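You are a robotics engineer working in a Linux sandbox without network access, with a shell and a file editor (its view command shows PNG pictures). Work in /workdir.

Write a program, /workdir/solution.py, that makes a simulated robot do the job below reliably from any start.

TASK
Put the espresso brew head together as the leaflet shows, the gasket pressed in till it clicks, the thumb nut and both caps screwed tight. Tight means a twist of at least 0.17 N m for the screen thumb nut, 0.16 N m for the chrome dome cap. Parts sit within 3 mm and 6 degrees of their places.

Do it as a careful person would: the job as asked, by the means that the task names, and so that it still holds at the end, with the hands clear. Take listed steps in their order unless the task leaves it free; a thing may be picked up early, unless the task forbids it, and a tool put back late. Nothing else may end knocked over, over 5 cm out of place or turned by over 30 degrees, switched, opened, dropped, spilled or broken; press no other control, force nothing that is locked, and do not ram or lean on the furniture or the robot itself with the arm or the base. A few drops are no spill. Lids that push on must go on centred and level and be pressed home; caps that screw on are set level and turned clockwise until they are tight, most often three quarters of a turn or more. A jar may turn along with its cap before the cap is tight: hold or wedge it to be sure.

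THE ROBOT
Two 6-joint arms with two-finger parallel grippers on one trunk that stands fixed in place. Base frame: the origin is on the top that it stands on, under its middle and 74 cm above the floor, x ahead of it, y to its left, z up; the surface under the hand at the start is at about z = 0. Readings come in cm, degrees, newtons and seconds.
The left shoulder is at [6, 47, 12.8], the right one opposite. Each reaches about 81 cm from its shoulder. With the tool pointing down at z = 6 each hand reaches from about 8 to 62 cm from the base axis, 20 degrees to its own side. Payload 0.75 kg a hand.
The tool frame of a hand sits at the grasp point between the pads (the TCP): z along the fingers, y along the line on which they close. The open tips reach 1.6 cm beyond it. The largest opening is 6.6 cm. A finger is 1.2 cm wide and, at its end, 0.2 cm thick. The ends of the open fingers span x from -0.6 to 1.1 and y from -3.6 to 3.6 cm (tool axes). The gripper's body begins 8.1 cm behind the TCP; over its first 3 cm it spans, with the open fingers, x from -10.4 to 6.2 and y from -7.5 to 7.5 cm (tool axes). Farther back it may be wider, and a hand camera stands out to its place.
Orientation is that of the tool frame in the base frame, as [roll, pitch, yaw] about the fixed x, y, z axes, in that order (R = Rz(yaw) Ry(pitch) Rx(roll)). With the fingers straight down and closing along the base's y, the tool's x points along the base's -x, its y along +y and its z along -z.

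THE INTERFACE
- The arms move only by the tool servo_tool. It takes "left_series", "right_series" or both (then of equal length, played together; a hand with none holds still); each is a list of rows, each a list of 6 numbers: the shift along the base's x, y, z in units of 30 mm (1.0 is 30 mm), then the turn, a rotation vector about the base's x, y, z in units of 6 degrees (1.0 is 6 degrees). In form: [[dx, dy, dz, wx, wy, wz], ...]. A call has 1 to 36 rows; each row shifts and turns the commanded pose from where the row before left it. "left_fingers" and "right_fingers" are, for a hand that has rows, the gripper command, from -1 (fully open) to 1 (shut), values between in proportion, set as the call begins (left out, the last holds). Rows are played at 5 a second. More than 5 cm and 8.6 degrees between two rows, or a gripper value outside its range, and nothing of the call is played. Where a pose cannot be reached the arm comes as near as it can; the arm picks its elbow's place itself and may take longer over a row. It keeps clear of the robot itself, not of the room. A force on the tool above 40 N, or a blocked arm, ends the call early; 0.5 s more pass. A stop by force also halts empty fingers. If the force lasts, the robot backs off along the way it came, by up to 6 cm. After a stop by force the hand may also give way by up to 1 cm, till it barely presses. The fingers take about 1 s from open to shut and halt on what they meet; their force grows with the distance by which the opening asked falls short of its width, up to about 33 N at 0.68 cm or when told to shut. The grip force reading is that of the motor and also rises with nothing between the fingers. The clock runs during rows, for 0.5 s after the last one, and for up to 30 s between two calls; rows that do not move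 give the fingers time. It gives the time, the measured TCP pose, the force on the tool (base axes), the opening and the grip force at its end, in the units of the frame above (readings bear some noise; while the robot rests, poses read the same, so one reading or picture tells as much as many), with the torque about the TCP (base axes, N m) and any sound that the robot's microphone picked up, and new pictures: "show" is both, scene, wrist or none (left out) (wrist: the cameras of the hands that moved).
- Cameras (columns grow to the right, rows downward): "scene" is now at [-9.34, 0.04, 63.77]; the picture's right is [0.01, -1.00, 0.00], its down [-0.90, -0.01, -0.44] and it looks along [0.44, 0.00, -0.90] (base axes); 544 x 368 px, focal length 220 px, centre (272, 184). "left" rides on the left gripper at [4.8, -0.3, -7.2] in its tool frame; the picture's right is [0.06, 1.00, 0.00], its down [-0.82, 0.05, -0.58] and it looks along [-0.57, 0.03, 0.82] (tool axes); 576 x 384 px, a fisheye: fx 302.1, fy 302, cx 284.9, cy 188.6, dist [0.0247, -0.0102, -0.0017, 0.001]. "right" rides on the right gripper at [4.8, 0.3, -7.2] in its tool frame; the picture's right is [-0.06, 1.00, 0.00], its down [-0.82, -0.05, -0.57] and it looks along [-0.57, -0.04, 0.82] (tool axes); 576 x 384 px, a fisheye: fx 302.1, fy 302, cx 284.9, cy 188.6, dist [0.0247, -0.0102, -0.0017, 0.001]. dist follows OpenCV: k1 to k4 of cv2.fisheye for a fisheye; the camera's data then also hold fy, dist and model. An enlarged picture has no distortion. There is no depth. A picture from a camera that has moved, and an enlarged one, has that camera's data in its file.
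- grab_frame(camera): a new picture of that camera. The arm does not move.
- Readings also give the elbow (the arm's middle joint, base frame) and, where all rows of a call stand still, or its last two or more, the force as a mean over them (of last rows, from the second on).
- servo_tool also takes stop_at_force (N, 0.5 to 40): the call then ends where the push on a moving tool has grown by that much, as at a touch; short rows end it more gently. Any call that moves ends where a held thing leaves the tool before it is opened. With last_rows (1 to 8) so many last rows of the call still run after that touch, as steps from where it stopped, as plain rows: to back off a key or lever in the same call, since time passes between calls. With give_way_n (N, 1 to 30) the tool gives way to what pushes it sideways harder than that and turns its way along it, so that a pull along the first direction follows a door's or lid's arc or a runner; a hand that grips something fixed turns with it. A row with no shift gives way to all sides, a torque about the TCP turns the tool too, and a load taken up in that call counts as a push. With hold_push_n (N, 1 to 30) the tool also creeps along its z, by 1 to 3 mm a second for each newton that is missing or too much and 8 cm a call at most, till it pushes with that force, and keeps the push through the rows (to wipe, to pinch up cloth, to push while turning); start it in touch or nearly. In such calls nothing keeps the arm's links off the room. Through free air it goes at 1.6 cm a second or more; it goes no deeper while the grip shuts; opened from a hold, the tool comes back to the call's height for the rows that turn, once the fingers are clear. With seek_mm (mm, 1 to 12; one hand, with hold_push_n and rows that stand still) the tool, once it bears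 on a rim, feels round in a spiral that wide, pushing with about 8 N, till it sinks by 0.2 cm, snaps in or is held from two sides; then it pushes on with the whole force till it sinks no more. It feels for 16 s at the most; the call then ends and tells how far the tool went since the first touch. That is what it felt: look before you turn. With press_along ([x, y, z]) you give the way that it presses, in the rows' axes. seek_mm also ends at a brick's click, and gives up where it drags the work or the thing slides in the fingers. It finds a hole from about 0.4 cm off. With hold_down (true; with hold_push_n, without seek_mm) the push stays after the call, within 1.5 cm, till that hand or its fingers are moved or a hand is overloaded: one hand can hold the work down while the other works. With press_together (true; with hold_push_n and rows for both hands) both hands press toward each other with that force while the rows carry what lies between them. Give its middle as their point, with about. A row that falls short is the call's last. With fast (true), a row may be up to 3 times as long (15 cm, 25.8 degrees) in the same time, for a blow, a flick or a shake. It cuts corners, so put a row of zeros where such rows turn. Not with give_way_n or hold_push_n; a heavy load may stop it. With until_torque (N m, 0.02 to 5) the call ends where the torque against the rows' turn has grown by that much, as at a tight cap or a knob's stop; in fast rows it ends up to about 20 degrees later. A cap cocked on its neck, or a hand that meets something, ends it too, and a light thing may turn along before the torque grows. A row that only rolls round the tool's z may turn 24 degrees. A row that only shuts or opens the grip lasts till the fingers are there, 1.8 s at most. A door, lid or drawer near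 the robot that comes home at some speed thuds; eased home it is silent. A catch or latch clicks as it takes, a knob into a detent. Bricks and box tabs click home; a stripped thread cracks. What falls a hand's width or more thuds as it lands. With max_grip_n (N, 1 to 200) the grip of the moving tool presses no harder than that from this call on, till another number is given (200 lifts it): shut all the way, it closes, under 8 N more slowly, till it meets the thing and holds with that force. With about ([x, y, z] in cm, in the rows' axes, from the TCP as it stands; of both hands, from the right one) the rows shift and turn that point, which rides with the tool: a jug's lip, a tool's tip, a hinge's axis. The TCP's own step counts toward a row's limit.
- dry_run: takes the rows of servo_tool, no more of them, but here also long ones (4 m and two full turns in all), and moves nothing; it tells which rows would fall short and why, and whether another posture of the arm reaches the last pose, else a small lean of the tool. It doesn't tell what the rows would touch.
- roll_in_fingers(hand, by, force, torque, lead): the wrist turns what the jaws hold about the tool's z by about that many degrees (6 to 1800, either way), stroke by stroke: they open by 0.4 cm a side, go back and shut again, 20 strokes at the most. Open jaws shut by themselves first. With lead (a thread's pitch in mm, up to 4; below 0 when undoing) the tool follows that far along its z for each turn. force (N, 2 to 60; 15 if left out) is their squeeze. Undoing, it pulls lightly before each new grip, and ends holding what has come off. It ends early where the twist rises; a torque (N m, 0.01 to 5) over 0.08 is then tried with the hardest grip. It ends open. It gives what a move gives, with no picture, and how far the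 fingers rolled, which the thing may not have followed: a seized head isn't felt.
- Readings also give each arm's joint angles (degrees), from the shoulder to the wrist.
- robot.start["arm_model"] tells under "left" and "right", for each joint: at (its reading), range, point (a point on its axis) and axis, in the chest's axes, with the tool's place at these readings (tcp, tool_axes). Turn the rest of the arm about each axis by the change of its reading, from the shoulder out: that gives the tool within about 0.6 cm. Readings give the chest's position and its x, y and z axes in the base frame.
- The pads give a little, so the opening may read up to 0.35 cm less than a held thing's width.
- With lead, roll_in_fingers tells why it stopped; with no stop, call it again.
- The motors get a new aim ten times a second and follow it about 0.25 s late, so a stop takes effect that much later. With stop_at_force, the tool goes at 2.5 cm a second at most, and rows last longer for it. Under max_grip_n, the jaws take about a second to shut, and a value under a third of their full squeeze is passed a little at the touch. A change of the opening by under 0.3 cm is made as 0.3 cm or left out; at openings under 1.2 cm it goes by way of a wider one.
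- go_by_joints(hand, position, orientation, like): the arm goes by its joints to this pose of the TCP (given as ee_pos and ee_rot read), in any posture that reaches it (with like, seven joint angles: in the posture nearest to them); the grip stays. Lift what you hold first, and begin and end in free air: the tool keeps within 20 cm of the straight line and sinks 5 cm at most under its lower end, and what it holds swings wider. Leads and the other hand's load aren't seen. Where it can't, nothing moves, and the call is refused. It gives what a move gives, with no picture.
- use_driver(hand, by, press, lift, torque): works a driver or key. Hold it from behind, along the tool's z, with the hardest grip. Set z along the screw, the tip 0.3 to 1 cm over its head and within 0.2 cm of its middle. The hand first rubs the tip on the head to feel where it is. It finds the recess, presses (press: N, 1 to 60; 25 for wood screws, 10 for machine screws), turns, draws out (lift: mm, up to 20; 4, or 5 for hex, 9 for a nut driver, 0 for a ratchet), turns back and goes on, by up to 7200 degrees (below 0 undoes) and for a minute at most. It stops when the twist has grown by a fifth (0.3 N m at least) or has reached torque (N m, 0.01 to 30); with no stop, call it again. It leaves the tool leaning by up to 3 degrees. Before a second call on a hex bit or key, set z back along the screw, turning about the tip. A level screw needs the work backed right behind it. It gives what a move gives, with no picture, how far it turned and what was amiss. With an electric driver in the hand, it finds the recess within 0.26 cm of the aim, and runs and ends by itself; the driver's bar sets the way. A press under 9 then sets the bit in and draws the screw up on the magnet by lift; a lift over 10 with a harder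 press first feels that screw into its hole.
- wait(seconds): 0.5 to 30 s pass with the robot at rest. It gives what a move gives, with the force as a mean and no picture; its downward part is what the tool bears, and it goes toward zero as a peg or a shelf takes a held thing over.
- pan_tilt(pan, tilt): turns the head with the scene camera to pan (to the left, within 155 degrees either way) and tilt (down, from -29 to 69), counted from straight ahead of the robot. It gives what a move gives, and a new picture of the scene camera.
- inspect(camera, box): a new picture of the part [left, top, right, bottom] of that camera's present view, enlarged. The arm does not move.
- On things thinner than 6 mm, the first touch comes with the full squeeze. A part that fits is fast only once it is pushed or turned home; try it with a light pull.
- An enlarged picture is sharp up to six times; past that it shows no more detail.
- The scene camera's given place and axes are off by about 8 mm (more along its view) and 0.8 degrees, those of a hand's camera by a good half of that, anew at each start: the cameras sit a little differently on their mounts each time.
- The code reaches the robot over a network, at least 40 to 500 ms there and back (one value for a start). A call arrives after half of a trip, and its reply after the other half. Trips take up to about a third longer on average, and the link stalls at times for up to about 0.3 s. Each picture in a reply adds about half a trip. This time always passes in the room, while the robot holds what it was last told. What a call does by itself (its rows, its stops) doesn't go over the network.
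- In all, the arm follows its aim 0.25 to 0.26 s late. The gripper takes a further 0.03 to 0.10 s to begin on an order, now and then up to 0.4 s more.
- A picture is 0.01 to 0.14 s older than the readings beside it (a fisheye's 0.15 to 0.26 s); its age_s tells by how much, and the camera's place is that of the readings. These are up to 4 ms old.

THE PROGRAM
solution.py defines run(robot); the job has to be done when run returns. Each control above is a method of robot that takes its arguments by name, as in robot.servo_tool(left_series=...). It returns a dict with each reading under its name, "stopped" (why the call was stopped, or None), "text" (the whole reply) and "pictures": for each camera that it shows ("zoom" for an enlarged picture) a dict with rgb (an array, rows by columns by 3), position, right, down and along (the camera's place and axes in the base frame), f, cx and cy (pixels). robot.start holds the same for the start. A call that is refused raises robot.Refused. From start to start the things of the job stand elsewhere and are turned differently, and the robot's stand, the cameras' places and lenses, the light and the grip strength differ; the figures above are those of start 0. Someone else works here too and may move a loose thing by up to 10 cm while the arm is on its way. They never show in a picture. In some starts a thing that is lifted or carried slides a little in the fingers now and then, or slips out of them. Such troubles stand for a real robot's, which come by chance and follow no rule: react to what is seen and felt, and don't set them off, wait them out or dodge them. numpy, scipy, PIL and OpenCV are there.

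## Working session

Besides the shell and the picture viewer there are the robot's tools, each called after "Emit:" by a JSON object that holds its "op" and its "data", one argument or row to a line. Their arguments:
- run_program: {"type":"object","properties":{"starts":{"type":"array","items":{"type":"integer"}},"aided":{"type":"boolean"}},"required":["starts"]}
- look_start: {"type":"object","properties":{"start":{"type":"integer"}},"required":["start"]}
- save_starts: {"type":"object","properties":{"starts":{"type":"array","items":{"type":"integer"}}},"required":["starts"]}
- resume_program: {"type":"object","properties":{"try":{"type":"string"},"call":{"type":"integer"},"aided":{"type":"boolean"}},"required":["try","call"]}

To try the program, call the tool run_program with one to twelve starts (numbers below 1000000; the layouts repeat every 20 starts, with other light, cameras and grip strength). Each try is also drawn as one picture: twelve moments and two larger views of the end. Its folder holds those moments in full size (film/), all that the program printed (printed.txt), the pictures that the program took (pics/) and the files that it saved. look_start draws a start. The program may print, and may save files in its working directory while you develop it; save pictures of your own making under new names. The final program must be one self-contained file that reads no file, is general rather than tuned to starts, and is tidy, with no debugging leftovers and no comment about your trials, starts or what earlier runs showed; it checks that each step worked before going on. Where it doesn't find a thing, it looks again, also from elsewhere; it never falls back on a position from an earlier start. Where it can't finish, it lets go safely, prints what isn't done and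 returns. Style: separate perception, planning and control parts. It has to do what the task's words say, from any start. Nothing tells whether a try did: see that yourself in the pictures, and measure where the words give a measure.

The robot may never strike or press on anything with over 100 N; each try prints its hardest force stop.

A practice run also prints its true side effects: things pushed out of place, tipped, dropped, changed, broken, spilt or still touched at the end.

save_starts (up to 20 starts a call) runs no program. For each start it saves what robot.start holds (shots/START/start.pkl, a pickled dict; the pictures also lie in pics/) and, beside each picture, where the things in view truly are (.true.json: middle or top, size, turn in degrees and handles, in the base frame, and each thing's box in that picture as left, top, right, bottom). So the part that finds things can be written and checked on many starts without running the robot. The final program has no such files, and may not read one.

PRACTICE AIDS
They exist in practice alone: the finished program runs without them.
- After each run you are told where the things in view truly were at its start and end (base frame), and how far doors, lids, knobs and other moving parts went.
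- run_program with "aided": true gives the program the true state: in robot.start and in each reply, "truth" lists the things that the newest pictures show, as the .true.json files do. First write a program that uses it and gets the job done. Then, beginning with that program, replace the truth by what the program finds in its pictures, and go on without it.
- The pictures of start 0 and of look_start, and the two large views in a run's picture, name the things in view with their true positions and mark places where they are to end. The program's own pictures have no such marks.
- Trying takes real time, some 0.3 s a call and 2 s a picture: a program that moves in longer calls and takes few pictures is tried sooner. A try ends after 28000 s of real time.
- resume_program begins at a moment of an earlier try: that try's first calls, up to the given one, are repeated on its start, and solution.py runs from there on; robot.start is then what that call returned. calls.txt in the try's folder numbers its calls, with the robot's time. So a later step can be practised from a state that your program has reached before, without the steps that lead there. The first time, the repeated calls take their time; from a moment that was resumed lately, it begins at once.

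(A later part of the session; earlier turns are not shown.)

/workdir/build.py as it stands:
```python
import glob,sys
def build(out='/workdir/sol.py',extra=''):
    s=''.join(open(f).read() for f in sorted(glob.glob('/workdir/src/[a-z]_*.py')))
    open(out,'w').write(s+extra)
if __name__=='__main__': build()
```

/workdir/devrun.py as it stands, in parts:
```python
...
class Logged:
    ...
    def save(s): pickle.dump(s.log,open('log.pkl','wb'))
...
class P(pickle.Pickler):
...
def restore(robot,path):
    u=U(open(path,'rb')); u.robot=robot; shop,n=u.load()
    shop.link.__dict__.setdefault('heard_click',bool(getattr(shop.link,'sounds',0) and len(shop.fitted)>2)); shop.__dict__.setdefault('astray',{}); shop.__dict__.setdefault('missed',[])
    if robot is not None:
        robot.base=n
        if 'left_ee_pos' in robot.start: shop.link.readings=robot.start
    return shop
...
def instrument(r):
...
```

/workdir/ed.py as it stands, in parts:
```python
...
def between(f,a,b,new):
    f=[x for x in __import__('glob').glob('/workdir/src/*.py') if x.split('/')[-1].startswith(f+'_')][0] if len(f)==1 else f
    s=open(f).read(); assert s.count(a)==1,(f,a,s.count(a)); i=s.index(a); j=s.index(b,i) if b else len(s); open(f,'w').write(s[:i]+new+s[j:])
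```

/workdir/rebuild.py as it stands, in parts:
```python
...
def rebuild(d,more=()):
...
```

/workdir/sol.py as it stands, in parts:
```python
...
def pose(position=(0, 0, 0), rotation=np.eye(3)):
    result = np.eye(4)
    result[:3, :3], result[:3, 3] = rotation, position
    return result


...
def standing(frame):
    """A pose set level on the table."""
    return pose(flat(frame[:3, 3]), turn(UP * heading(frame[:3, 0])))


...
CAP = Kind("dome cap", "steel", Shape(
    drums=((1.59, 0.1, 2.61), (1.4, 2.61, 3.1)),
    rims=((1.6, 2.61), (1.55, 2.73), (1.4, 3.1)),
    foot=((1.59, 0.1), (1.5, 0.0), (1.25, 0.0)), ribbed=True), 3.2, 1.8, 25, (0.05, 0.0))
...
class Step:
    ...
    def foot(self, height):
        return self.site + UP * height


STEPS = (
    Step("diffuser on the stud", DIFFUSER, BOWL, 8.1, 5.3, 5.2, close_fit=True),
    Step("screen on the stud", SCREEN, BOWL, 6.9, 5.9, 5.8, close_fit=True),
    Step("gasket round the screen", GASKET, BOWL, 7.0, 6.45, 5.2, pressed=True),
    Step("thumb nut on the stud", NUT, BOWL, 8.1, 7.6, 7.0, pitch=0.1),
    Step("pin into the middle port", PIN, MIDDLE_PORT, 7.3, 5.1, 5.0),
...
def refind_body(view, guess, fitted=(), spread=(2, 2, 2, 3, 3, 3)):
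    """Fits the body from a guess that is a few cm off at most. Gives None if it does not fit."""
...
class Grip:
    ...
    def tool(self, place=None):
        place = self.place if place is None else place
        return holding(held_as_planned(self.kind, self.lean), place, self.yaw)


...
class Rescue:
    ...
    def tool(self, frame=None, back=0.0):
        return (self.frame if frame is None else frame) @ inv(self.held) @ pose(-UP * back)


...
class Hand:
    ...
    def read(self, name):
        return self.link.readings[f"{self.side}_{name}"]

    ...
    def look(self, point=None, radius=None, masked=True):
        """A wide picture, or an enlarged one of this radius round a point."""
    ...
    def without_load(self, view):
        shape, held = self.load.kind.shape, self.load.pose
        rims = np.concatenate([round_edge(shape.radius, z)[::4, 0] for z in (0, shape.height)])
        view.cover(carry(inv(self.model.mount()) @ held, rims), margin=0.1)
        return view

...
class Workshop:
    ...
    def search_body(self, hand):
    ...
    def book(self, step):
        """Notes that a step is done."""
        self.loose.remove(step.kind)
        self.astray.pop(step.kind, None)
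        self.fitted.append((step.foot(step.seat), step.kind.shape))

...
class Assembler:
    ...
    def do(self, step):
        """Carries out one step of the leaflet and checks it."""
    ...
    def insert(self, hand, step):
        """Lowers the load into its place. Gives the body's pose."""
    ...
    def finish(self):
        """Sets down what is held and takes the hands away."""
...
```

```bash
cd /workdir && cat > /tmp/e.py <<'E'
from ed import *
between('i','''    def see_body(self, hand):''','''    def search_body(self, hand):''','''    def stages(self):
        """What may stand on the body: the fitted parts, alone or with the next one on its way home."""
        yield self.fitted
        step = STEPS[len(self.fitted)]
        if step.kind in self.astray:
            for height in (step.seat + 0.1, step.let_go - 0.1):
                yield [*self.fitted, (step.foot(height), step.kind.shape)]

    def see_body(self, hand):
        """The body's pose as this hand's camera sees it from here, or None."""
        view, camera = hand.look(), hand.camera
        if hand.load is not None:
            hand.without_load(view)
        for fitted in self.stages():
            fit = refind_body(view, inv(camera) @ self.body, fitted, (1, 1, 0.3, 0.7, 0.7, 2))
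            if fit is not None:
                self.body = standing(camera @ fit.frame)
                return camera @ fit.frame
        return None

''')
E
python3 /tmp/e.py && python3 build.py && awk 'length>110' src/*.py; python3 tmp/lint.py | grep -v 'unused local'; cat devrun.py; cat seat.py; sed -n '/^def plan_stroke/,/^def [a-z_]*(/p;/^def free_turn/,/^def [a-z_]*(/p;/^def sweep/,/^def [a-z_]*(/p' src/g_plan.py
```

```text
"""dev helpers used from solution.py during practice"""
import pickle,time,sys,traceback,numpy as np,functools,io,os
import sol
from sol import *
np.set_printoptions(precision=2,suppress=True,linewidth=220)
cv2.setNumThreads(1)
USUAL=('time_s','left_ee','right_ee','left_contact','right_contact','left_mean','right_mean','left_torque','right_torque','left_finger_gap','right_finger_gap','left_gripper','right_gripper','left_joint angles','right_joint angles','left_elbow','right_elbow','chest','left joints allow','right joints allow','head pan','truth','stops so far')
class Logged:
    def __init__(s,robot,base=0): s._r=robot; s.start=robot.start; s.Refused=robot.Refused; s.log=[]; s.state=robot.start; s.tag=''; s.base=base; s.truth={}
    def __getattr__(s,name):
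        f=getattr(s._r,name)
        def call(**k):
            r=f(**k)
            if 'left_ee_pos' in r: s.state=r
            fr=sys._getframe(2); st=[]
            while fr and len(st)<8:
                if fr.f_code.co_filename.endswith('sol.py'): st.append(fr.f_code.co_name)
                fr=fr.f_back
            if name=='inspect':
                os.makedirs('own',exist_ok=True); cv2.imwrite('own/%03d.png'%(s.n+1),r['pictures']['zoom']['rgb'][...,::-1],[cv2.IMWRITE_PNG_COMPRESSION,1])
            slim=dict(r,pictures={c:{a:b for a,b in p.items() if a!='rgb'} for c,p in (r.get('pictures') or {}).items()})
            s.log.append(dict(n=s.n+1,name=name,tag=s.tag+' '+'<'.join(st),args=k,reply=slim,state={a:b for a,b in s.state.items() if a not in('pictures','truth','text')}))
            if name=='dry_run':
                if 'in reach' not in r['text'] and 0: print('   dry',s.n,'<'.join(st[:5]),r['text'][:130].split('short:')[-1])
            elif name!='inspect':
                odd=[x for x in r['text'].split('\n') if not x.startswith(USUAL) and 'torque grew' not in x]
                if odd: print('   !! call',s.n,'<'.join(st[:4]),odd)
            return r
        return call
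    @property
    def n(s): return s.base+len(s.log)
    def save(s): pickle.dump(s.log,open('log.pkl','wb'))
    def true(s,kind,near):
        key={'brass diffuser':'diffuser','shower screen':'shower','group gasket':'gasket','thumb nut':'nut','valve pin':'pin','valve spring':'spring','jet filter':'filter','dome cap':'cap','body':'body'}[getattr(kind,'name',kind)]
        for l in s.log[::-1][:3]:
            c=[t for t in l['reply'].get('truth',[]) if key in t['name']]
            if c:
                t=min(c,key=lambda t:norm(np.array(t['centre'][:2])-near[:2])); return f"T{t['centre'][:2]} z{t['foot_top_z']} tilt{t['tilt']}"+(f" yaw{t['yaw']}" if key=='body' or t['tilt']>5 else '')
        return ''
class P(pickle.Pickler):
    def persistent_id(s,o):
        if isinstance(o,Kind): return ('k',o.name)
        if isinstance(o,Shape):
            for k in KINDS:
                if k.shape is o: return ('s',k.name)
        if isinstance(o,Logged): return ('r','')
class U(pickle.Unpickler):
    robot=None
    def persistent_load(s,p):
        if p[0]=='r': return s.robot
        k=[k for k in KINDS if k.name==p[1]][0]; return k if p[0]=='k' else k.shape
def checkpoint(shop,name):
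    r=shop.link.robot; rd=shop.link.readings; shop.link.readings={a:b for a,b in rd.items() if a!='pictures'}
    P(open(f'ck_{name}.pkl','wb')).dump((shop,r.n)); shop.link.readings=rd
    print('== CK',name,'call',r.n,'t',rd['time_s'],'cpu %.0f'%time.process_time())
def restore(robot,path):
    u=U(open(path,'rb')); u.robot=robot; shop,n=u.load()
    shop.link.__dict__.setdefault('heard_click',bool(getattr(shop.link,'sounds',0) and len(shop.fitted)>2)); shop.__dict__.setdefault('astray',{}); shop.__dict__.setdefault('missed',[])
    if robot is not None:
        robot.base=n
        if 'left_ee_pos' in robot.start: shop.link.readings=robot.start
    return shop
last={}
def wrap_(owner,name,after,before=None):
    f=getattr(owner,name)
    @functools.wraps(f)
    def g(*a,**k):
        if before: before(*a,**k)
        try: out=f(*a,**k)
        except Setback as e:
            print('   setback in',name,':',e)
            raise
        if after: after(out,*a,**k)
        return out
    setattr(owner,name,g)
def instrument(r):
    def m(): return '%.2f'%last['fit'].matches[0] if last.get('fit') else '-'
    def m3(kind): return '%.2f'%max(f.matches[0] for f in last['fits'][-(1 if kind.shape.wire else 5):])
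    for n in('fit_part','fit_load'): wrap_(sol,n,lambda out,*a,**k:last.update(fit=out,fits=last.get('fits',[])[-4:]+[out]))
    fits=[]
    wrap_(sol,'fit_body',lambda out,*a,**k:fits.append(out))
    wrap_(sol,'refind_body',lambda out,*a,**k:last.update(body=max(fits[-3:],key=lambda f:sum(f.matches))))
    W,A,H=Workshop,Assembler,Hand
    wrap_(W,'see_part',lambda o,w,h,kind,place,reach:print('  %d part'%r.n,m3(kind),o,r.true(kind,place)))
    def ld(o,w,h,fresh=False):
        if h.load is None: print('  %d load LOST gap'%r.n,h.gap); return
        p=h.load.pose; print('  %d load'%r.n,m(),'gap',h.gap,'top',carry(p,UP*h.load.kind.shape.height),'axis',np.degrees(p[:2,2]).round(1),'foot',(h.tool@p)[:3,3],r.true(h.load.kind,h.tool[:3,3]))
    wrap_(W,'see_load',ld)
    def bd(o,w,h):
        f=last['body']; b=o[0] if isinstance(o,tuple) else o
        print('  %d body'%r.n,*(('NONE',np.round(f.matches,2),[int(c) for c in f.counts]) if b is None else (np.round(f.matches,2),[int(c) for c in f.counts],b[:3,3],'yaw %.1f'%heading(b[:3,0]),'tilt %.1f'%angle_between(b[:3,2],UP))),r.true('body',w.body[:3,3]))
    wrap_(W,'see_body',bd)
    wrap_(W,'see_on_body',lambda o,w,h,kind,body,foot,*a:print('  %d onbody'%r.n,m(),None if o is None else carry(inv(body),o[:3,3])-foot,'at %.2f'%foot[2],'' if o is None else 'tilt %.1f'%angle_between(o[:3,2],body[:3,2]),r.true(kind,carry(body,foot))))
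    wrap_(W,'search',None,lambda w,kind,near:print('  %d SEARCH'%r.n,kind.name,near))
    wrap_(A,'take',None,lambda a,h,g:print(' %d take'%r.n,h.side,g.kind.name,g.place,'RELAY' if g.fitter else '','twist %.0f lean %d cost %.1f'%(wrap(g.yaw-heading(g.place-SHOULDERS[h.side])),g.lean,g.cost)))
    wrap_(A,'put_down',lambda o,a,h,*x:print(' %d PUT DOWN'%r.n,h.side,h.tool[:3,3]))
    wrap_(H,'lower',lambda o,h,goal,*a,**k:print('  %d lowered left %.2f'%(r.n,o),'miss',h.miss(goal)[:2],'push %.1f'%h.push))
    wrap_(H,'stroke',lambda o,h,held,angle,t,**k:print('  %d stroke %d/%d'%(r.n,o[0],angle),h.side,o[1],'twist %.2f'%h.twist,'F',h.read('contact_force'),'gap',h.gap))
    def tg(o,h,held,angle,t):
        tw=[]
        for l in r.log[::-1]:
            if 'play<tighten' not in l['tag']: break
            tw.append(l['reply'][h.side+'_torque'][2])
        print('  %d tighten %.2f'%(r.n,o),'target %.2f'%t,tw[::-1],'gap',h.gap)
    wrap_(H,'tighten',tg)
    wrap_(H,'seek',lambda o,h:print('  %d SEEK'%r.n,(h.tool@h.load.pose)[:3,3]))
    def pr(o,a,h,step):
        print('  %d pressed'%r.n,[(l['reply'].get(h.side+'_mean force'),l['reply']['heard']) for l in r.log if l['reply'].get('heard') and 'press' in l['tag']])
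    wrap_(A,'press',pr)
    def fr(kind,f): return 'None' if f is None else '%s tilt %.0f yaw %.0f'%(middle_of(kind.shape,f),angle_between(f[:3,2],UP),heading(f[:3,2]))
    wrap_(W,'suspects',lambda o,w,kind,near,whole_table:print('  %d suspects'%r.n,whole_table,o[:,:2].round(0).tolist()))
    wrap_(W,'examine',lambda o,w,kind,point:print('  %d examine'%r.n,point.mean(0),'%.2f'%o[0],fr(kind,o[1]),r.true(kind,point.mean(0)),'cpu %.0f'%time.process_time()))
    wrap_(W,'track_down',lambda o,w,kind:print('  %d TRACKED'%r.n,kind.name,fr(kind,o)))
    wrap_(W,'see_stray',lambda o,w,h,kind,f,reach:print('  %d stray'%r.n,m(),fr(kind,o),r.true(kind,f[:3,3])))
    wrap_(A,'grab',lambda o,a,h,g:print(' %d grabbed'%r.n,o,'gap',h.gap),lambda a,h,g:print(' %d grab'%r.n,h.side,g.kind.name,'cost %.1f width %.1f -> posture %d'%(g.cost,g.width,g.posture),'stance',stance_of(h.side,g.tool()),'cpu %.0f'%time.process_time()))
    def start(a,step): r.tag=str(STEPS.index(step)); checkpoint(a.shop,r.tag); print('STEP',r.tag,step.text)
    wrap_(A,'do',None,start)
def inject(r,chance,steps=range(9),mode=None):
    """test of the recovery: opens the fingers somewhere on the way"""
    rng=np.random.default_rng(int(abs(r.start['left_ee_pos'][0]*1000+r.start['right_ee_pos'][1]*7000))); seen=set(); old=Assembler.hover
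    def hover(a,hand,step):
        k=STEPS.index(step); shop=a.shop
        if k in seen: return old(a,hand,step)
        seen.add(k)
        if k not in steps or rng.uniform()>chance: return old(a,hand,step)
        how=mode or rng.choice(['way']*6+['hover'])
        if how=='way':
            yaws=plan_on_body(hand.model,shop.room(),step,hand.load.pose)
            if not yaws: return old(a,hand,step)
            goal=leaned_into_reach(hand.model,holding(hand.load.pose,carry(shop.body,step.foot(max(step.entry+2.3,10.6))),yaws[0][1]))
            way=shop.way_to(hand,goal); n=max(1,int(len(way)*rng.uniform(0.0,1.0)))
            hand.follow(way[:n],rest=0); rest=way[n:n+2]
        else: old(a,hand,step); rest=[]
        load,hand.load=hand.load,None; at=hand.tool@load.pose
        hand.follow(rest,rest=4,**{hand.side+'_fingers':-1.0}); hand.set_gap(0,15)
        r.wait(seconds=2)
        print(' %d INJECT'%r.n,how,step.kind.name,at[:3,3])
        raise Lost(load.kind,at)
    Assembler.hover=hover
def main(robot,resume=None,step=0,stop=99,prepare=None,drops=None):
    r=Logged(robot); instrument(r)
    if drops: inject(r,*drops)
    try:
        if resume is None and stop==99: return sol.run(r)
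        if resume is None: shop=Workshop(r); shop.survey()
        else: shop=restore(r,f'/workdir/runs/{resume}/ck_{step}.pkl')
        a=Assembler(shop)
        if prepare: prepare(r,shop,a)
        for s in STEPS[step:stop]: a.do(s)
        shop.park(); print('dev done')
    except Exception:
        print('CRASH',traceback.format_exc())
    finally:
        r.save(); print(' '*2600+'\n'+'calls',r.n,'pics',sum(l['name']=='inspect' for l in r.log),'cpu %.0f'%time.process_time())
"""montage of each try's seat-check pictures of the parts that end up hidden"""
import glob,json,sys,numpy as np,cv2
def seats(d,body):
    x,y,yaw=body; u=np.array([np.cos(np.radians(yaw)),np.sin(np.radians(yaw)),0]); c=np.array([x,y,0])
    fs=sorted(glob.glob(f'runs/{d}/pics/*zoom.json'),key=lambda f:int(f.split('/')[-1].split('_')[0]))
    J=[json.load(open(f)) for f in fs]; out=[]; after=0
    for off,z,rad in ((5.5,6.32,3.4),(-2.2,7.8,2.9),(-2.2,8.28,2.43),(-8.0,7.8,2.7)):
        t=c-u*off+[0,0,z]; hits=[]
        for k,j in enumerate(J):
            r=(288-j['cx'])/j['f']*np.array(j['right'])+(288-j['cy'])/j['f']*np.array(j['down'])+j['along']; n=np.linalg.norm(r); r/=n
            v=t-np.array(j['position']); miss=np.linalg.norm(np.cross(v,r)); size=288/j['f']*np.linalg.norm(v)/n**1.5
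            if k>after and miss<2.0 and abs(np.log(size/rad))<0.11: hits.append(k)
        if hits: after=hits[0]
        out.append(fs[hits[0]][:-5]+'.png' if hits else None)
    return out
if __name__=='__main__':
    cols=[]
    for a in sys.argv[1:]:
        d,*b=a.split(','); ims=[]
        for f in seats(d,[float(v) for v in b]):
            im=cv2.resize(cv2.imread(f),(150,150),interpolation=cv2.INTER_AREA) if f else np.zeros((150,150,3),np.uint8)
            cv2.putText(im,d.split('start')[1]+':'+(f.split('/')[-1][:3] if f else ''),(3,12),0,0.4,(0,255,255),1); ims.append(im)
        cols.append(np.vstack(ims))
    cv2.imwrite('/tmp/m.png',np.hstack(cols))
def sweep(model, start, end):
    """Poses from one to another that keep within the wrist's range and the arm's stretch."""
    poses = between_stances(model.side, stance_of(model.side, start), stance_of(model.side, end))
    return [leaned_into_reach(model, tool) for tool in poses]


def routes(model, room, start, end):
def plan_stroke(model, room, kind, foot):
    """The cost, the grip and the facing of the start of a long clockwise stroke."""
    bearing = heading(foot - SHOULDERS[model.side])
    yaws = bearing + np.arange(140, -141, -7)
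    best = (np.inf, None, None)
    for lean in (lean for lean in LEANS if abs(lean) / 6 + 1 < best[0]):
        held = held_as_planned(kind, lean)
        free = [is_free(model, room, [holding(held, foot + UP * 0.6, yaw)], spare=1.0) for yaw in yaws]
        runs = np.split(yaws, np.flatnonzero(np.diff(free)) + 1)[0 if free[0] else 1::2]
        longest = max(runs, key=len, default=())
        if len(longest) > 10:
            cost = abs(lean) / 6 + 50 / len(longest) + strain(model, holding(held, foot, longest[0])) / 2
            best = min(best, (cost, held, longest[0]), key=lambda plan: plan[0])
    return best


def about_axis(held, angle):
def free_turn(model, room, tool, held):
    """By how much a held part can be turned clockwise in one stroke."""
    angle = 0
    while angle < 273 and is_free(model, room, [tool @ about_axis(held, angle + 7)], spare=0.3):
        angle += 7
    return angle


def plan_press(model, room, point, twist):
```

```bash
cd /workdir && python3 seat.py 083_start162,29.1,-5,-130 083_start163,23.1,-0.7,20 083_start165,41.9,0.5,-92 083_start166,31.6,-7.6,-166 083_start168,36.6,-13.2,86 083_start171,27.6,-0.1,-6 083_start172,22,2.5,46 083_start173,27.2,-17.8,-175
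```

```text
(no output)
```

View /tmp/m.png

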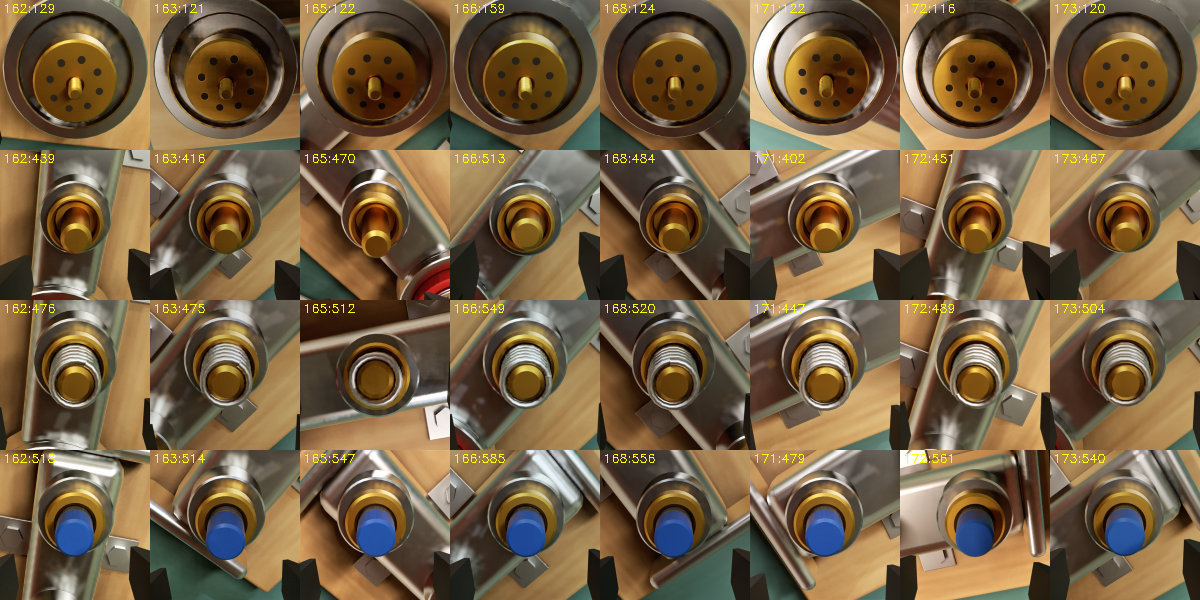

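```bash
cd /workdir && python3 - <<'E'
from rebuild import *
shop=rebuild('083_start169')
for st in STEPS[:8]: shop.book(st)
shop.body[:2,3]=[33.27,3.0]
devrun.P(open('/workdir/tmp/ck169.pkl','wb')).dump((shop,698))
E
cat > solution.py <<'E'
import sys; sys.path.insert(0,'/workdir')
from devrun import *
def run(robot):
    r=Logged(robot); instrument(r); shop=restore(r,'/workdir/tmp/ck169.pkl')
    for h in shop.hands: h.command=h.reading
    shop.at_work=shop.hands[0]
    print([h.tool[:3,3] for h in shop.hands], shop.hands[0].read('joint angles'))
    shop.astray[CAP]=shop.body@pose(STEPS[8].foot(7.1))
    a=Assembler(shop)
    try:
        a.do(STEPS[8]); print('done')
    except Exception:
        print(traceback.format_exc())
    a.finish(); r.save()
E
```

```text
(no output)
```

Emit:
{"op": "resume_program", "data": {
  "try": "083_start169",
  "call": 698
}}

```text
start 169: the program ran to its end; ended at 1319 s after 48 calls; force stops 0; side effects: none; picture: runs/085_start169/film.png
truly, at the start (base frame, cm): brew head body middle [33.2, 1.8, 4.1], turned 2.0 degrees; brass diffuser middle [17.2, 21.2, 0.8], turned -33.0 degrees; shower screen middle [25.2, 25.4, 0.6], turned -83.0 degrees; brass valve pin middle [28.5, -9.4, 2.0], turned 37.0 degrees; valve spring middle [42.0, -10.3, 1.2], turned 39.0 degrees; blue jet filter middle [40.9, -32.7, 2.0], turned 130.0 degrees; group gasket middle [13.6, 1.3, 0.8], turned -156.0 degrees; screen thumb nut middle [39.7, 22.5, 0.7], turned -98.0 degrees; chrome dome cap middle [30.1, -31.4, 1.7], turned -54.0 degrees; chrome dome cap middle [45.9, -20.4, 1.7], turned -36.0 degrees; leaflet middle [61.5, 5.6, 13.3], turned -95.0 degrees
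truly, at the end (base frame, cm): brew head body middle [33.0, 3.1, 4.1], turned 4.0 degrees; brass diffuser middle [27.6, 2.6, 6.0], turned -28.0 degrees; shower screen middle [27.5, 2.7, 6.4], turned -79.0 degrees; brass valve pin middle [35.2, 3.2, 7.0], turned 42.0 degrees; valve spring middle [35.2, 3.2, 7.8], turned 63.0 degrees; blue jet filter middle [41.0, 3.6, 7.0], turned 162.0 degrees; group gasket middle [27.6, 2.7, 6.0], turned -83.0 degrees; screen thumb nut middle [27.6, 2.7, 7.7], turned -79.0 degrees; chrome dome cap middle [35.2, 3.2, 8.3], turned -20.0 degrees; chrome dome cap middle [41.0, 3.6, 8.3], turned 167.0 degrees
[array([41.41,  3.07, 13.87]), array([ 26.1 , -45.99,  28.25])] [52.4, 56.7, 0.0, 14.8, -3.5, 109.6, -29.0]
== CK 8 call 698 t 1231.4 cpu 2
STEP 8 cap on the end port
  703 body [0.89 0.53] [93, 788] [33.26  2.97 -0.04] yaw 3.9 tilt 0.2 
  704 onbody 0.76 [-0.08  0.05 -0.22] at 6.85 tilt 1.5 
  709 body [0.81 0.76] [96, 753] [33.36  3.   -0.08] yaw 3.7 tilt 0.4 
  710 onbody 0.72 [ 0.01 -0.04 -0.12] at 6.85 tilt 0.9 
  715 body [0.85 0.68] [133, 1285] [33.24  3.06 -0.02] yaw 3.8 tilt 0.4 
  716 onbody 0.69 [ 0.03  0.05 -0.18] at 6.85 tilt 1.5 
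  720 body [0.76 0.8 ] [83, 367] [33.3   3.01 -0.1 ] yaw 3.6 tilt 0.3 
  723 onbody 0.68 [-0.12 -0.03 -0.36] at 7.10 tilt 1.5 
  727 stroke 174/175 left False twist 0.04 F [-3.5, 6.0, 3.9] gap 3.03
  731 onbody 0.67 [-0.01  0.01 -0.38] at 7.03 tilt 1.4 
  735 stroke 38/175 left True twist -0.22 F [-0.9, 2.3, -0.1] gap 3.03
  740 tighten 0.29 target 0.29 [0.22, 0.24, 0.34, 0.29, 0.35] gap 3.03
  743 body [0.65 0.71] [80, 391] [33.26  2.92 -0.12] yaw 4.2 tilt 0.4 
  744 onbody 0.79 [ 0.02  0.03 -0.05] at 6.60 tilt 1.2 
done
```

```bash
cd /workdir && python3 build.py && cp sol.py solution.py && cp -r src tmp/bk/src_086 && python3 -c "import ast;ast.parse(open('solution.py').read())"
```

```text
(no output)
```

Emit:
{"op": "run_program", "data": {
  "starts": [189,209,174,175,176,177,178,179,180,181,182,183]
}}

```text
start 189: the program ran to its end; ended at 1565 s after 838 calls; force stops 0; side effects: none; picture: runs/086_start189/film.png
truly, at the start (base frame, cm): brew head body middle [33.2, 1.8, 4.1], turned 2.0 degrees; brass diffuser middle [17.2, 21.2, 0.8], turned -33.0 degrees; shower screen middle [25.2, 25.4, 0.6], turned -83.0 degrees; brass valve pin middle [28.5, -9.4, 2.0], turned 37.0 degrees; valve spring middle [42.0, -10.3, 1.2], turned 39.0 degrees; blue jet filter middle [40.9, -32.7, 2.0], turned 130.0 degrees; group gasket middle [13.6, 1.3, 0.8], turned -156.0 degrees; screen thumb nut middle [39.7, 22.5, 0.7], turned -98.0 degrees; chrome dome cap middle [30.1, -31.4, 1.7], turned -54.0 degrees; chrome dome cap middle [45.9, -20.4, 1.7], turned -36.0 degrees; leaflet middle [61.5, 5.6, 13.3], turned -95.0 degrees
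truly, at the end (base frame, cm): brew head body middle [33.0, 3.4, 4.1], turned 3.0 degrees; brass diffuser middle [27.5, 3.0, 6.0], turned -27.0 degrees; shower screen middle [27.5, 3.0, 6.4], turned -70.0 degrees; brass valve pin middle [35.2, 3.5, 7.0], turned 41.0 degrees; valve spring middle [35.2, 3.5, 7.8], turned 61.0 degrees; blue jet filter middle [41.0, 3.8, 7.0], turned -145.0 degrees; group gasket middle [27.5, 3.1, 6.0], turned 168.0 degrees; screen thumb nut middle [27.5, 3.1, 7.7], turned 166.0 degrees; chrome dome cap middle [35.2, 3.5, 8.3], turned -36.0 degrees; chrome dome cap middle [41.0, 3.8, 8.3], turned 103.0 degrees
Setback: the group gasket is not where it was seen.
The brew head is put together.

start 209: the program ran to its end; ended at 1617 s after 763 calls; force stops 0; side effects: none; picture: runs/086_start209/film.png
truly, at the start (base frame, cm): brew head body middle [33.2, 1.8, 4.1], turned 2.0 degrees; brass diffuser middle [17.2, 21.2, 0.8], turned -33.0 degrees; shower screen middle [25.2, 25.4, 0.6], turned -83.0 degrees; brass valve pin middle [28.5, -9.4, 2.0], turned 37.0 degrees; valve spring middle [42.0, -10.3, 1.2], turned 39.0 degrees; blue jet filter middle [40.9, -32.7, 2.0], turned 130.0 degrees; group gasket middle [13.6, 1.3, 0.8], turned -156.0 degrees; screen thumb nut middle [39.7, 22.5, 0.7], turned -98.0 degrees; chrome dome cap middle [30.1, -31.4, 1.7], turned -54.0 degrees; chrome dome cap middle [45.9, -20.4, 1.7], turned -36.0 degrees; leaflet middle [61.5, 5.6, 13.3], turned -95.0 degrees
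truly, at the end (base frame, cm): brew head body middle [33.2, 2.9, 4.1], turned 6.0 degrees; brass diffuser middle [27.8, 2.4, 6.0], turned -26.0 degrees; shower screen middle [27.8, 2.4, 6.4], turned -77.0 degrees; brass valve pin middle [35.4, 3.2, 7.0], turned 42.0 degrees; blue jet filter middle [41.2, 3.7, 7.0], turned 164.0 degrees; group gasket middle [27.8, 2.4, 6.0], turned -80.0 degrees; screen thumb nut middle [27.8, 2.4, 7.7], turned -141.0 degrees; chrome dome cap middle [35.4, 3.1, 8.3], turned -69.0 degrees; chrome dome cap middle [41.2, 3.7, 8.3], turned 36.0 degrees
The brew head is put together.

start 174: the program ran to its end; ended at 1292 s after 641 calls; force stops 0; side effects: none; picture: runs/086_start174/film.png
truly, at the start (base frame, cm): brew head body middle [28.5, -1.5, 4.1], turned -19.0 degrees; brass diffuser middle [20.3, 17.5, 0.8], turned -2.0 degrees; shower screen middle [26.5, 25.4, 0.6], turned -129.0 degrees; brass valve pin middle [27.9, -40.2, 2.0], turned -171.0 degrees; valve spring middle [15.8, -21.3, 1.2], turned 52.0 degrees; blue jet filter middle [32.3, -17.8, 2.0], turned 111.0 degrees; group gasket middle [35.7, 17.1, 0.8], turned -110.0 degrees; screen thumb nut middle [31.0, 35.6, 0.7], turned 44.0 degrees; chrome dome cap middle [37.9, -32.0, 1.7], turned 7.0 degrees; chrome dome cap middle [9.3, -15.9, 1.7], turned 62.0 degrees; leaflet middle [58.8, -13.0, 13.3], turned -84.0 degrees
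truly, at the end (base frame, cm): brew head body middle [28.4, -1.4, 4.1], turned -20.0 degrees; brass diffuser middle [23.3, 0.5, 6.0], turned -24.0 degrees; shower screen middle [23.3, 0.5, 6.4], turned -124.0 degrees; brass valve pin middle [30.5, -2.1, 7.0], turned -128.0 degrees; valve spring middle [30.5, -2.1, 7.8], turned 97.0 degrees; blue jet filter middle [35.9, -4.2, 7.0], turned 116.0 degrees; group gasket middle [23.3, 0.5, 6.0], turned -136.0 degrees; screen thumb nut middle [23.3, 0.5, 7.7], turned -14.0 degrees; chrome dome cap middle [30.5, -2.2, 8.3], turned 135.0 degrees; chrome dome cap middle [35.9, -4.2, 8.3], turned 50.0 degrees
Setback: the valve spring is not where it was seen.
The brew head is put together.

start 175: the program ran to its end; ended at 1131 s after 638 calls; force stops 0; side effects: none; picture: runs/086_start175/film.png
truly, at the start (base frame, cm): brew head body middle [21.9, -4.3, 4.1], turned -125.0 degrees; brass diffuser middle [43.9, -0.3, 0.8], turned -84.0 degrees; shower screen middle [31.0, 31.5, 0.6], turned 75.0 degrees; brass valve pin middle [30.8, -37.2, 2.0], turned -66.0 degrees; valve spring middle [47.2, -9.8, 1.2], turned 58.0 degrees; blue jet filter middle [37.2, -25.9, 2.0], turned 45.0 degrees; group gasket middle [44.3, 15.6, 0.8], turned 147.0 degrees; screen thumb nut middle [24.8, 21.5, 0.7], turned 96.0 degrees; chrome dome cap middle [48.0, -28.7, 1.7], turned -147.0 degrees; chrome dome cap middle [38.4, -34.8, 1.7], turned -9.0 degrees; leaflet middle [63.1, -2.5, 13.3], turned -82.0 degrees
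truly, at the end (base frame, cm): brew head body middle [21.7, -3.9, 4.1], turned -123.0 degrees; shower screen middle [24.6, 0.7, 6.4], turned 37.0 degrees; brass valve pin middle [20.5, -5.8, 7.0], turned -4.0 degrees; blue jet filter middle [17.3, -10.7, 7.0], turned 83.0 degrees; group gasket middle [24.7, 0.7, 6.0], turned -5.0 degrees; screen thumb nut middle [24.7, 0.7, 7.7], turned 112.0 degrees; chrome dome cap middle [20.5, -5.8, 8.3], turned 1.0 degrees; chrome dome cap middle [17.3, -10.6, 8.3], turned 1.0 degrees
The brew head is put together.

start 176: the program ran to its end; ended at 1496 s after 839 calls; force stops 0; side effects: none; picture: runs/086_start176/film.png
truly, at the start (base frame, cm): brew head body middle [32.4, -5.2, 4.1], turned 75.0 degrees; brass diffuser middle [19.1, 1.8, 0.8], turned -168.0 degrees; shower screen middle [25.4, 13.1, 0.6], turned 45.0 degrees; brass valve pin middle [21.0, -35.1, 2.0], turned 129.0 degrees; valve spring middle [11.4, -23.1, 1.2], turned 157.0 degrees; blue jet filter middle [42.6, -21.3, 2.0], turned 150.0 degrees; group gasket middle [25.6, 28.5, 0.8], turned -144.0 degrees; screen thumb nut middle [14.7, 15.4, 0.7], turned 31.0 degrees; chrome dome cap middle [26.8, -29.6, 1.7], turned 168.0 degrees; chrome dome cap middle [32.6, -37.3, 1.7], turned -24.0 degrees; leaflet middle [56.3, -8.5, 13.3], turned -90.0 degrees
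truly, at the end (base frame, cm): brew head body middle [32.4, -5.3, 4.1], turned 75.0 degrees; brass diffuser middle [31.0, -10.6, 6.0], turned 173.0 degrees; shower screen middle [31.0, -10.6, 6.4], turned 68.0 degrees; valve spring middle [32.9, -3.2, 7.8], turned 136.0 degrees; blue jet filter middle [34.4, 2.4, 7.0], turned 70.0 degrees; group gasket middle [31.0, -10.6, 6.0], turned 70.0 degrees; screen thumb nut middle [31.0, -10.6, 7.7], turned -11.0 degrees; chrome dome cap middle [32.9, -3.2, 8.3], turned -165.0 degrees; chrome dome cap middle [34.4, 2.4, 8.3], turned 55.0 degrees
The brew head is put together.

start 177: the program ran to its end; ended at 1651 s after 845 calls; force stops 0; side effects: none; picture: runs/086_start177/film.png
truly, at the start (base frame, cm): brew head body middle [25.6, 3.2, 4.1], turned -29.0 degrees; brass diffuser middle [7.0, 17.6, 0.8], turned -66.0 degrees; shower screen middle [29.0, 20.6, 0.6], turned 105.0 degrees; brass valve pin middle [26.4, -15.6, 2.0], turned 80.0 degrees; valve spring middle [31.8, -22.8, 1.2], turned -41.0 degrees; blue jet filter middle [19.1, -44.9, 2.0], turned -31.0 degrees; group gasket middle [46.4, 32.9, 0.8], turned -62.0 degrees; screen thumb nut middle [9.5, 27.4, 0.7], turned 6.0 degrees; chrome dome cap middle [43.1, -27.4, 1.7], turned -158.0 degrees; chrome dome cap middle [36.2, -18.0, 1.7], turned -14.0 degrees; leaflet middle [56.9, 2.2, 13.3], turned -102.0 degrees
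truly, at the end (base frame, cm): brew head body middle [25.6, 3.2, 4.1], turned -29.0 degrees; brass diffuser middle [20.8, 5.8, 6.0], turned -48.0 degrees; shower screen middle [20.7, 5.8, 6.4], turned 83.0 degrees; brass valve pin middle [27.5, 2.1, 7.0], turned -19.0 degrees; valve spring middle [27.5, 2.2, 7.8], turned -39.0 degrees; group gasket middle [20.7, 5.8, 6.0], turned -121.0 degrees; screen thumb nut middle [20.7, 5.8, 7.7], turned 0.0 degrees; chrome dome cap middle [27.5, 2.1, 8.3], turned -4.0 degrees; chrome dome cap middle [32.6, -0.7, 8.3], turned -130.0 degrees
Setback: the valve pin has gone astray.
The brew head is put together.

start 178: the program ran to its end; ended at 1582 s after 817 calls; force stops 0; side effects: none; picture: runs/086_start178/film.png
truly, at the start (base frame, cm): brew head body middle [36.2, 7.8, 4.1], turned 118.0 degrees; brass diffuser middle [9.8, 29.4, 0.8], turned -13.0 degrees; shower screen middle [17.9, 36.6, 0.6], turned 64.0 degrees; brass valve pin middle [45.3, -19.6, 2.0], turned 152.0 degrees; valve spring middle [20.4, -34.3, 1.2], turned -55.0 degrees; blue jet filter middle [43.5, -14.8, 2.0], turned -159.0 degrees; group gasket middle [20.5, 26.6, 0.8], turned -109.0 degrees; screen thumb nut middle [41.0, 31.1, 0.7], turned -8.0 degrees; chrome dome cap middle [37.6, -20.3, 1.7], turned 168.0 degrees; chrome dome cap middle [14.4, -17.4, 1.7], turned -142.0 degrees; leaflet middle [67.6, 7.4, 13.3], turned -90.0 degrees
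truly, at the end (base frame, cm): brew head body middle [36.2, 7.8, 4.1], turned 117.0 degrees; shower screen middle [38.7, 2.9, 6.4], turned 83.0 degrees; brass valve pin middle [35.2, 9.8, 7.0], turned -147.0 degrees; blue jet filter middle [32.5, 14.9, 7.0], turned -102.0 degrees; group gasket middle [38.7, 2.9, 6.0], turned -4.0 degrees; screen thumb nut middle [38.7, 2.9, 7.7], turned 5.0 degrees; chrome dome cap middle [35.2, 9.8, 8.3], turned -131.0 degrees; chrome dome cap middle [32.5, 14.9, 8.3], turned 121.0 degrees
The brew head is put together.

start 179: the program ran to its end; ended at 1405 s after 722 calls; force stops 0; side effects: none; picture: runs/086_start179/film.png
truly, at the start (base frame, cm): brew head body middle [28.3, 3.0, 4.1], turned 109.0 degrees; brass diffuser middle [31.4, 25.2, 0.8], turned 50.0 degrees; shower screen middle [40.8, 36.8, 0.6], turned -113.0 degrees; brass valve pin middle [40.7, -22.8, 2.0], turned -177.0 degrees; valve spring middle [10.5, -12.7, 1.2], turned 30.0 degrees; blue jet filter middle [54.9, -10.2, 2.0], turned 174.0 degrees; group gasket middle [47.6, 15.1, 0.8], turned -87.0 degrees; screen thumb nut middle [25.8, 35.8, 0.7], turned 152.0 degrees; chrome dome cap middle [47.4, -37.2, 1.7], turned -95.0 degrees; chrome dome cap middle [40.5, -38.3, 1.7], turned 50.0 degrees; leaflet middle [70.7, 8.6, 13.3], turned -93.0 degrees
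truly, at the end (base frame, cm): brew head body middle [28.2, 3.0, 4.1], turned 109.0 degrees; brass diffuser middle [29.9, -2.2, 6.0], turned 26.0 degrees; shower screen middle [29.9, -2.2, 6.4], turned -165.0 degrees; brass valve pin middle [27.5, 5.1, 7.0], turned -145.0 degrees; group gasket middle [29.9, -2.2, 6.0], turned -87.0 degrees; screen thumb nut middle [29.9, -2.2, 7.7], turned 102.0 degrees; chrome dome cap middle [27.5, 5.1, 8.3], turned -39.0 degrees; chrome dome cap middle [25.6, 10.6, 8.3], turned 122.0 degrees
The brew head is put together.

start 180: the program ran to its end; ended at 1411 s after 808 calls; force stops 0; side effects: none; picture: runs/086_start180/film.png
truly, at the start (base frame, cm): brew head body middle [20.9, 5.8, 4.1], turned -103.0 degrees; brass diffuser middle [26.0, 27.3, 0.8], turned -55.0 degrees; shower screen middle [1.2, 27.9, 0.6], turned -77.0 degrees; brass valve pin middle [32.6, -4.3, 2.0], turned 72.0 degrees; valve spring middle [36.5, -27.5, 1.2], turned 90.0 degrees; blue jet filter middle [23.2, -25.7, 2.0], turned 155.0 degrees; group gasket middle [35.5, 37.5, 0.8], turned -24.0 degrees; screen thumb nut middle [7.7, 6.9, 0.7], turned 90.0 degrees; chrome dome cap middle [30.9, -24.3, 1.7], turned -39.0 degrees; chrome dome cap middle [11.4, -16.0, 1.7], turned 17.0 degrees; leaflet middle [51.6, 5.0, 13.3], turned -101.0 degrees
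truly, at the end (base frame, cm): brew head body middle [20.9, 5.8, 4.1], turned -103.0 degrees; brass diffuser middle [22.1, 11.2, 6.0], turned -75.0 degrees; shower screen middle [22.1, 11.2, 6.4], turned 7.0 degrees; brass valve pin middle [20.4, 3.6, 7.0], turned 9.0 degrees; valve spring middle [20.4, 3.6, 7.8], turned 133.0 degrees; blue jet filter middle [19.1, -2.0, 7.0], turned 178.0 degrees; group gasket middle [22.1, 11.2, 6.0], turned -87.0 degrees; screen thumb nut middle [22.1, 11.2, 7.7], turned 110.0 degrees; chrome dome cap middle [20.4, 3.7, 8.3], turned -5.0 degrees; chrome dome cap middle [19.1, -2.0, 8.3], turned 99.0 degrees
Setback: the valve pin has gone astray.
The brew head is put together.

start 181: the program ran to its end; ended at 1203 s after 677 calls; force stops 0; side effects: none; picture: runs/086_start181/film.png
truly, at the start (base frame, cm): brew head body middle [28.9, -9.1, 4.1], turned -23.0 degrees; brass diffuser middle [12.6, 12.3, 0.8], turned 28.0 degrees; shower screen middle [43.8, 7.7, 0.6], turned 149.0 degrees; brass valve pin middle [10.8, -33.9, 2.0], turned 17.0 degrees; valve spring middle [42.9, -23.8, 1.2], turned 167.0 degrees; blue jet filter middle [6.4, -11.6, 2.0], turned -175.0 degrees; group gasket middle [28.5, 30.6, 0.8], turned 39.0 degrees; screen thumb nut middle [29.9, 17.2, 0.7], turned -101.0 degrees; chrome dome cap middle [16.7, -25.2, 1.7], turned 174.0 degrees; chrome dome cap middle [27.9, -24.3, 1.7], turned -143.0 degrees; leaflet middle [59.9, -18.3, 13.3], turned -95.0 degrees
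truly, at the end (base frame, cm): brew head body middle [28.8, -9.3, 4.1], turned -22.0 degrees; brass diffuser middle [23.7, -7.2, 6.0], turned 5.0 degrees; shower screen middle [23.7, -7.2, 6.4], turned 140.0 degrees; valve spring middle [30.8, -10.1, 7.8], turned 88.0 degrees; group gasket middle [23.7, -7.2, 6.0], turned 87.0 degrees; screen thumb nut middle [23.7, -7.2, 7.7], turned -108.0 degrees; chrome dome cap middle [30.8, -10.1, 8.3], turned 168.0 degrees; chrome dome cap middle [36.1, -12.3, 8.3], turned -102.0 degrees
Setback: the dome cap has gone astray.
The brew head is put together.

start 182: the program ran to its end; ended at 1122 s after 647 calls; force stops 0; side effects: none; picture: runs/086_start182/film.png
truly, at the start (base frame, cm): brew head body middle [29.2, -5.3, 4.1], turned -132.0 degrees; brass diffuser middle [9.8, 10.2, 0.8], turned 113.0 degrees; shower screen middle [27.1, 21.5, 0.6], turned -47.0 degrees; brass valve pin middle [20.7, -41.0, 2.0], turned -132.0 degrees; valve spring middle [13.1, -25.6, 1.2], turned -179.0 degrees; blue jet filter middle [13.4, -18.4, 2.0], turned 157.0 degrees; group gasket middle [34.4, 32.2, 0.8], turned 67.0 degrees; screen thumb nut middle [15.4, 21.2, 0.7], turned 10.0 degrees; chrome dome cap middle [30.0, -26.9, 1.7], turned 52.0 degrees; chrome dome cap middle [8.1, -31.3, 1.7], turned 15.0 degrees; leaflet middle [59.0, -5.9, 13.3], turned -97.0 degrees
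truly, at the end (base frame, cm): brew head body middle [29.0, -4.9, 4.1], turned -129.0 degrees; brass diffuser middle [32.5, -0.6, 6.0], turned 91.0 degrees; shower screen middle [32.5, -0.7, 6.4], turned -57.0 degrees; group gasket middle [32.5, -0.7, 6.0], turned 85.0 degrees; screen thumb nut middle [32.5, -0.7, 7.7], turned 22.0 degrees; chrome dome cap middle [27.6, -6.6, 8.3], turned 94.0 degrees; chrome dome cap middle [23.9, -11.1, 8.3], turned -34.0 degrees
The brew head is put together.

start 183: the program ran to its end; ended at 1221 s after 618 calls; force stops 0; side effects: none; picture: runs/086_start183/film.png
truly, at the start (base frame, cm): brew head body middle [23.5, -1.2, 4.1], turned 24.0 degrees; brass diffuser middle [44.9, 22.2, 0.8], turned -90.0 degrees; shower screen middle [23.0, 29.9, 0.6], turned -40.0 degrees; brass valve pin middle [47.9, -28.8, 2.0], turned -157.0 degrees; valve spring middle [41.2, -19.4, 1.2], turned -130.0 degrees; blue jet filter middle [47.6, -10.7, 2.0], turned -165.0 degrees; group gasket middle [35.8, 28.6, 0.8], turned -96.0 degrees; screen thumb nut middle [37.1, 17.3, 0.7], turned 180.0 degrees; chrome dome cap middle [30.1, -39.8, 1.7], turned -47.0 degrees; chrome dome cap middle [19.7, -21.8, 1.7], turned 76.0 degrees; leaflet middle [63.3, -9.9, 13.3], turned -91.0 degrees
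truly, at the end (base frame, cm): brew head body middle [23.0, -0.6, 4.1], turned 20.0 degrees; brass diffuser middle [17.8, -2.5, 6.0], turned -150.0 degrees; shower screen middle [17.8, -2.5, 6.4], turned -77.0 degrees; brass valve pin middle [25.1, 0.1, 7.0], turned 127.0 degrees; valve spring middle [25.1, 0.1, 7.8], turned -7.0 degrees; group gasket middle [17.9, -2.5, 6.0], turned -145.0 degrees; screen thumb nut middle [17.9, -2.5, 7.7], turned -1.0 degrees; chrome dome cap middle [30.6, 2.1, 8.3], turned -14.0 degrees; chrome dome cap middle [25.1, 0.1, 8.3], turned 89.0 degrees
The brew head is put together.
```

```bash
cd /workdir && python3 seat.py 086_start209,33.2,2.2,4 086_start175,21.8,-4.1,-124 086_start176,32.4,-5.2,75 086_start177,25.6,3.2,-29 086_start178,36.2,7.8,118 086_start179,28.3,3.0,109 086_start181,28.9,-9.1,-23 086_start182,29.1,-5.1,-131 086_start183,23.3,-0.9,22
```

```text
(no output)
```

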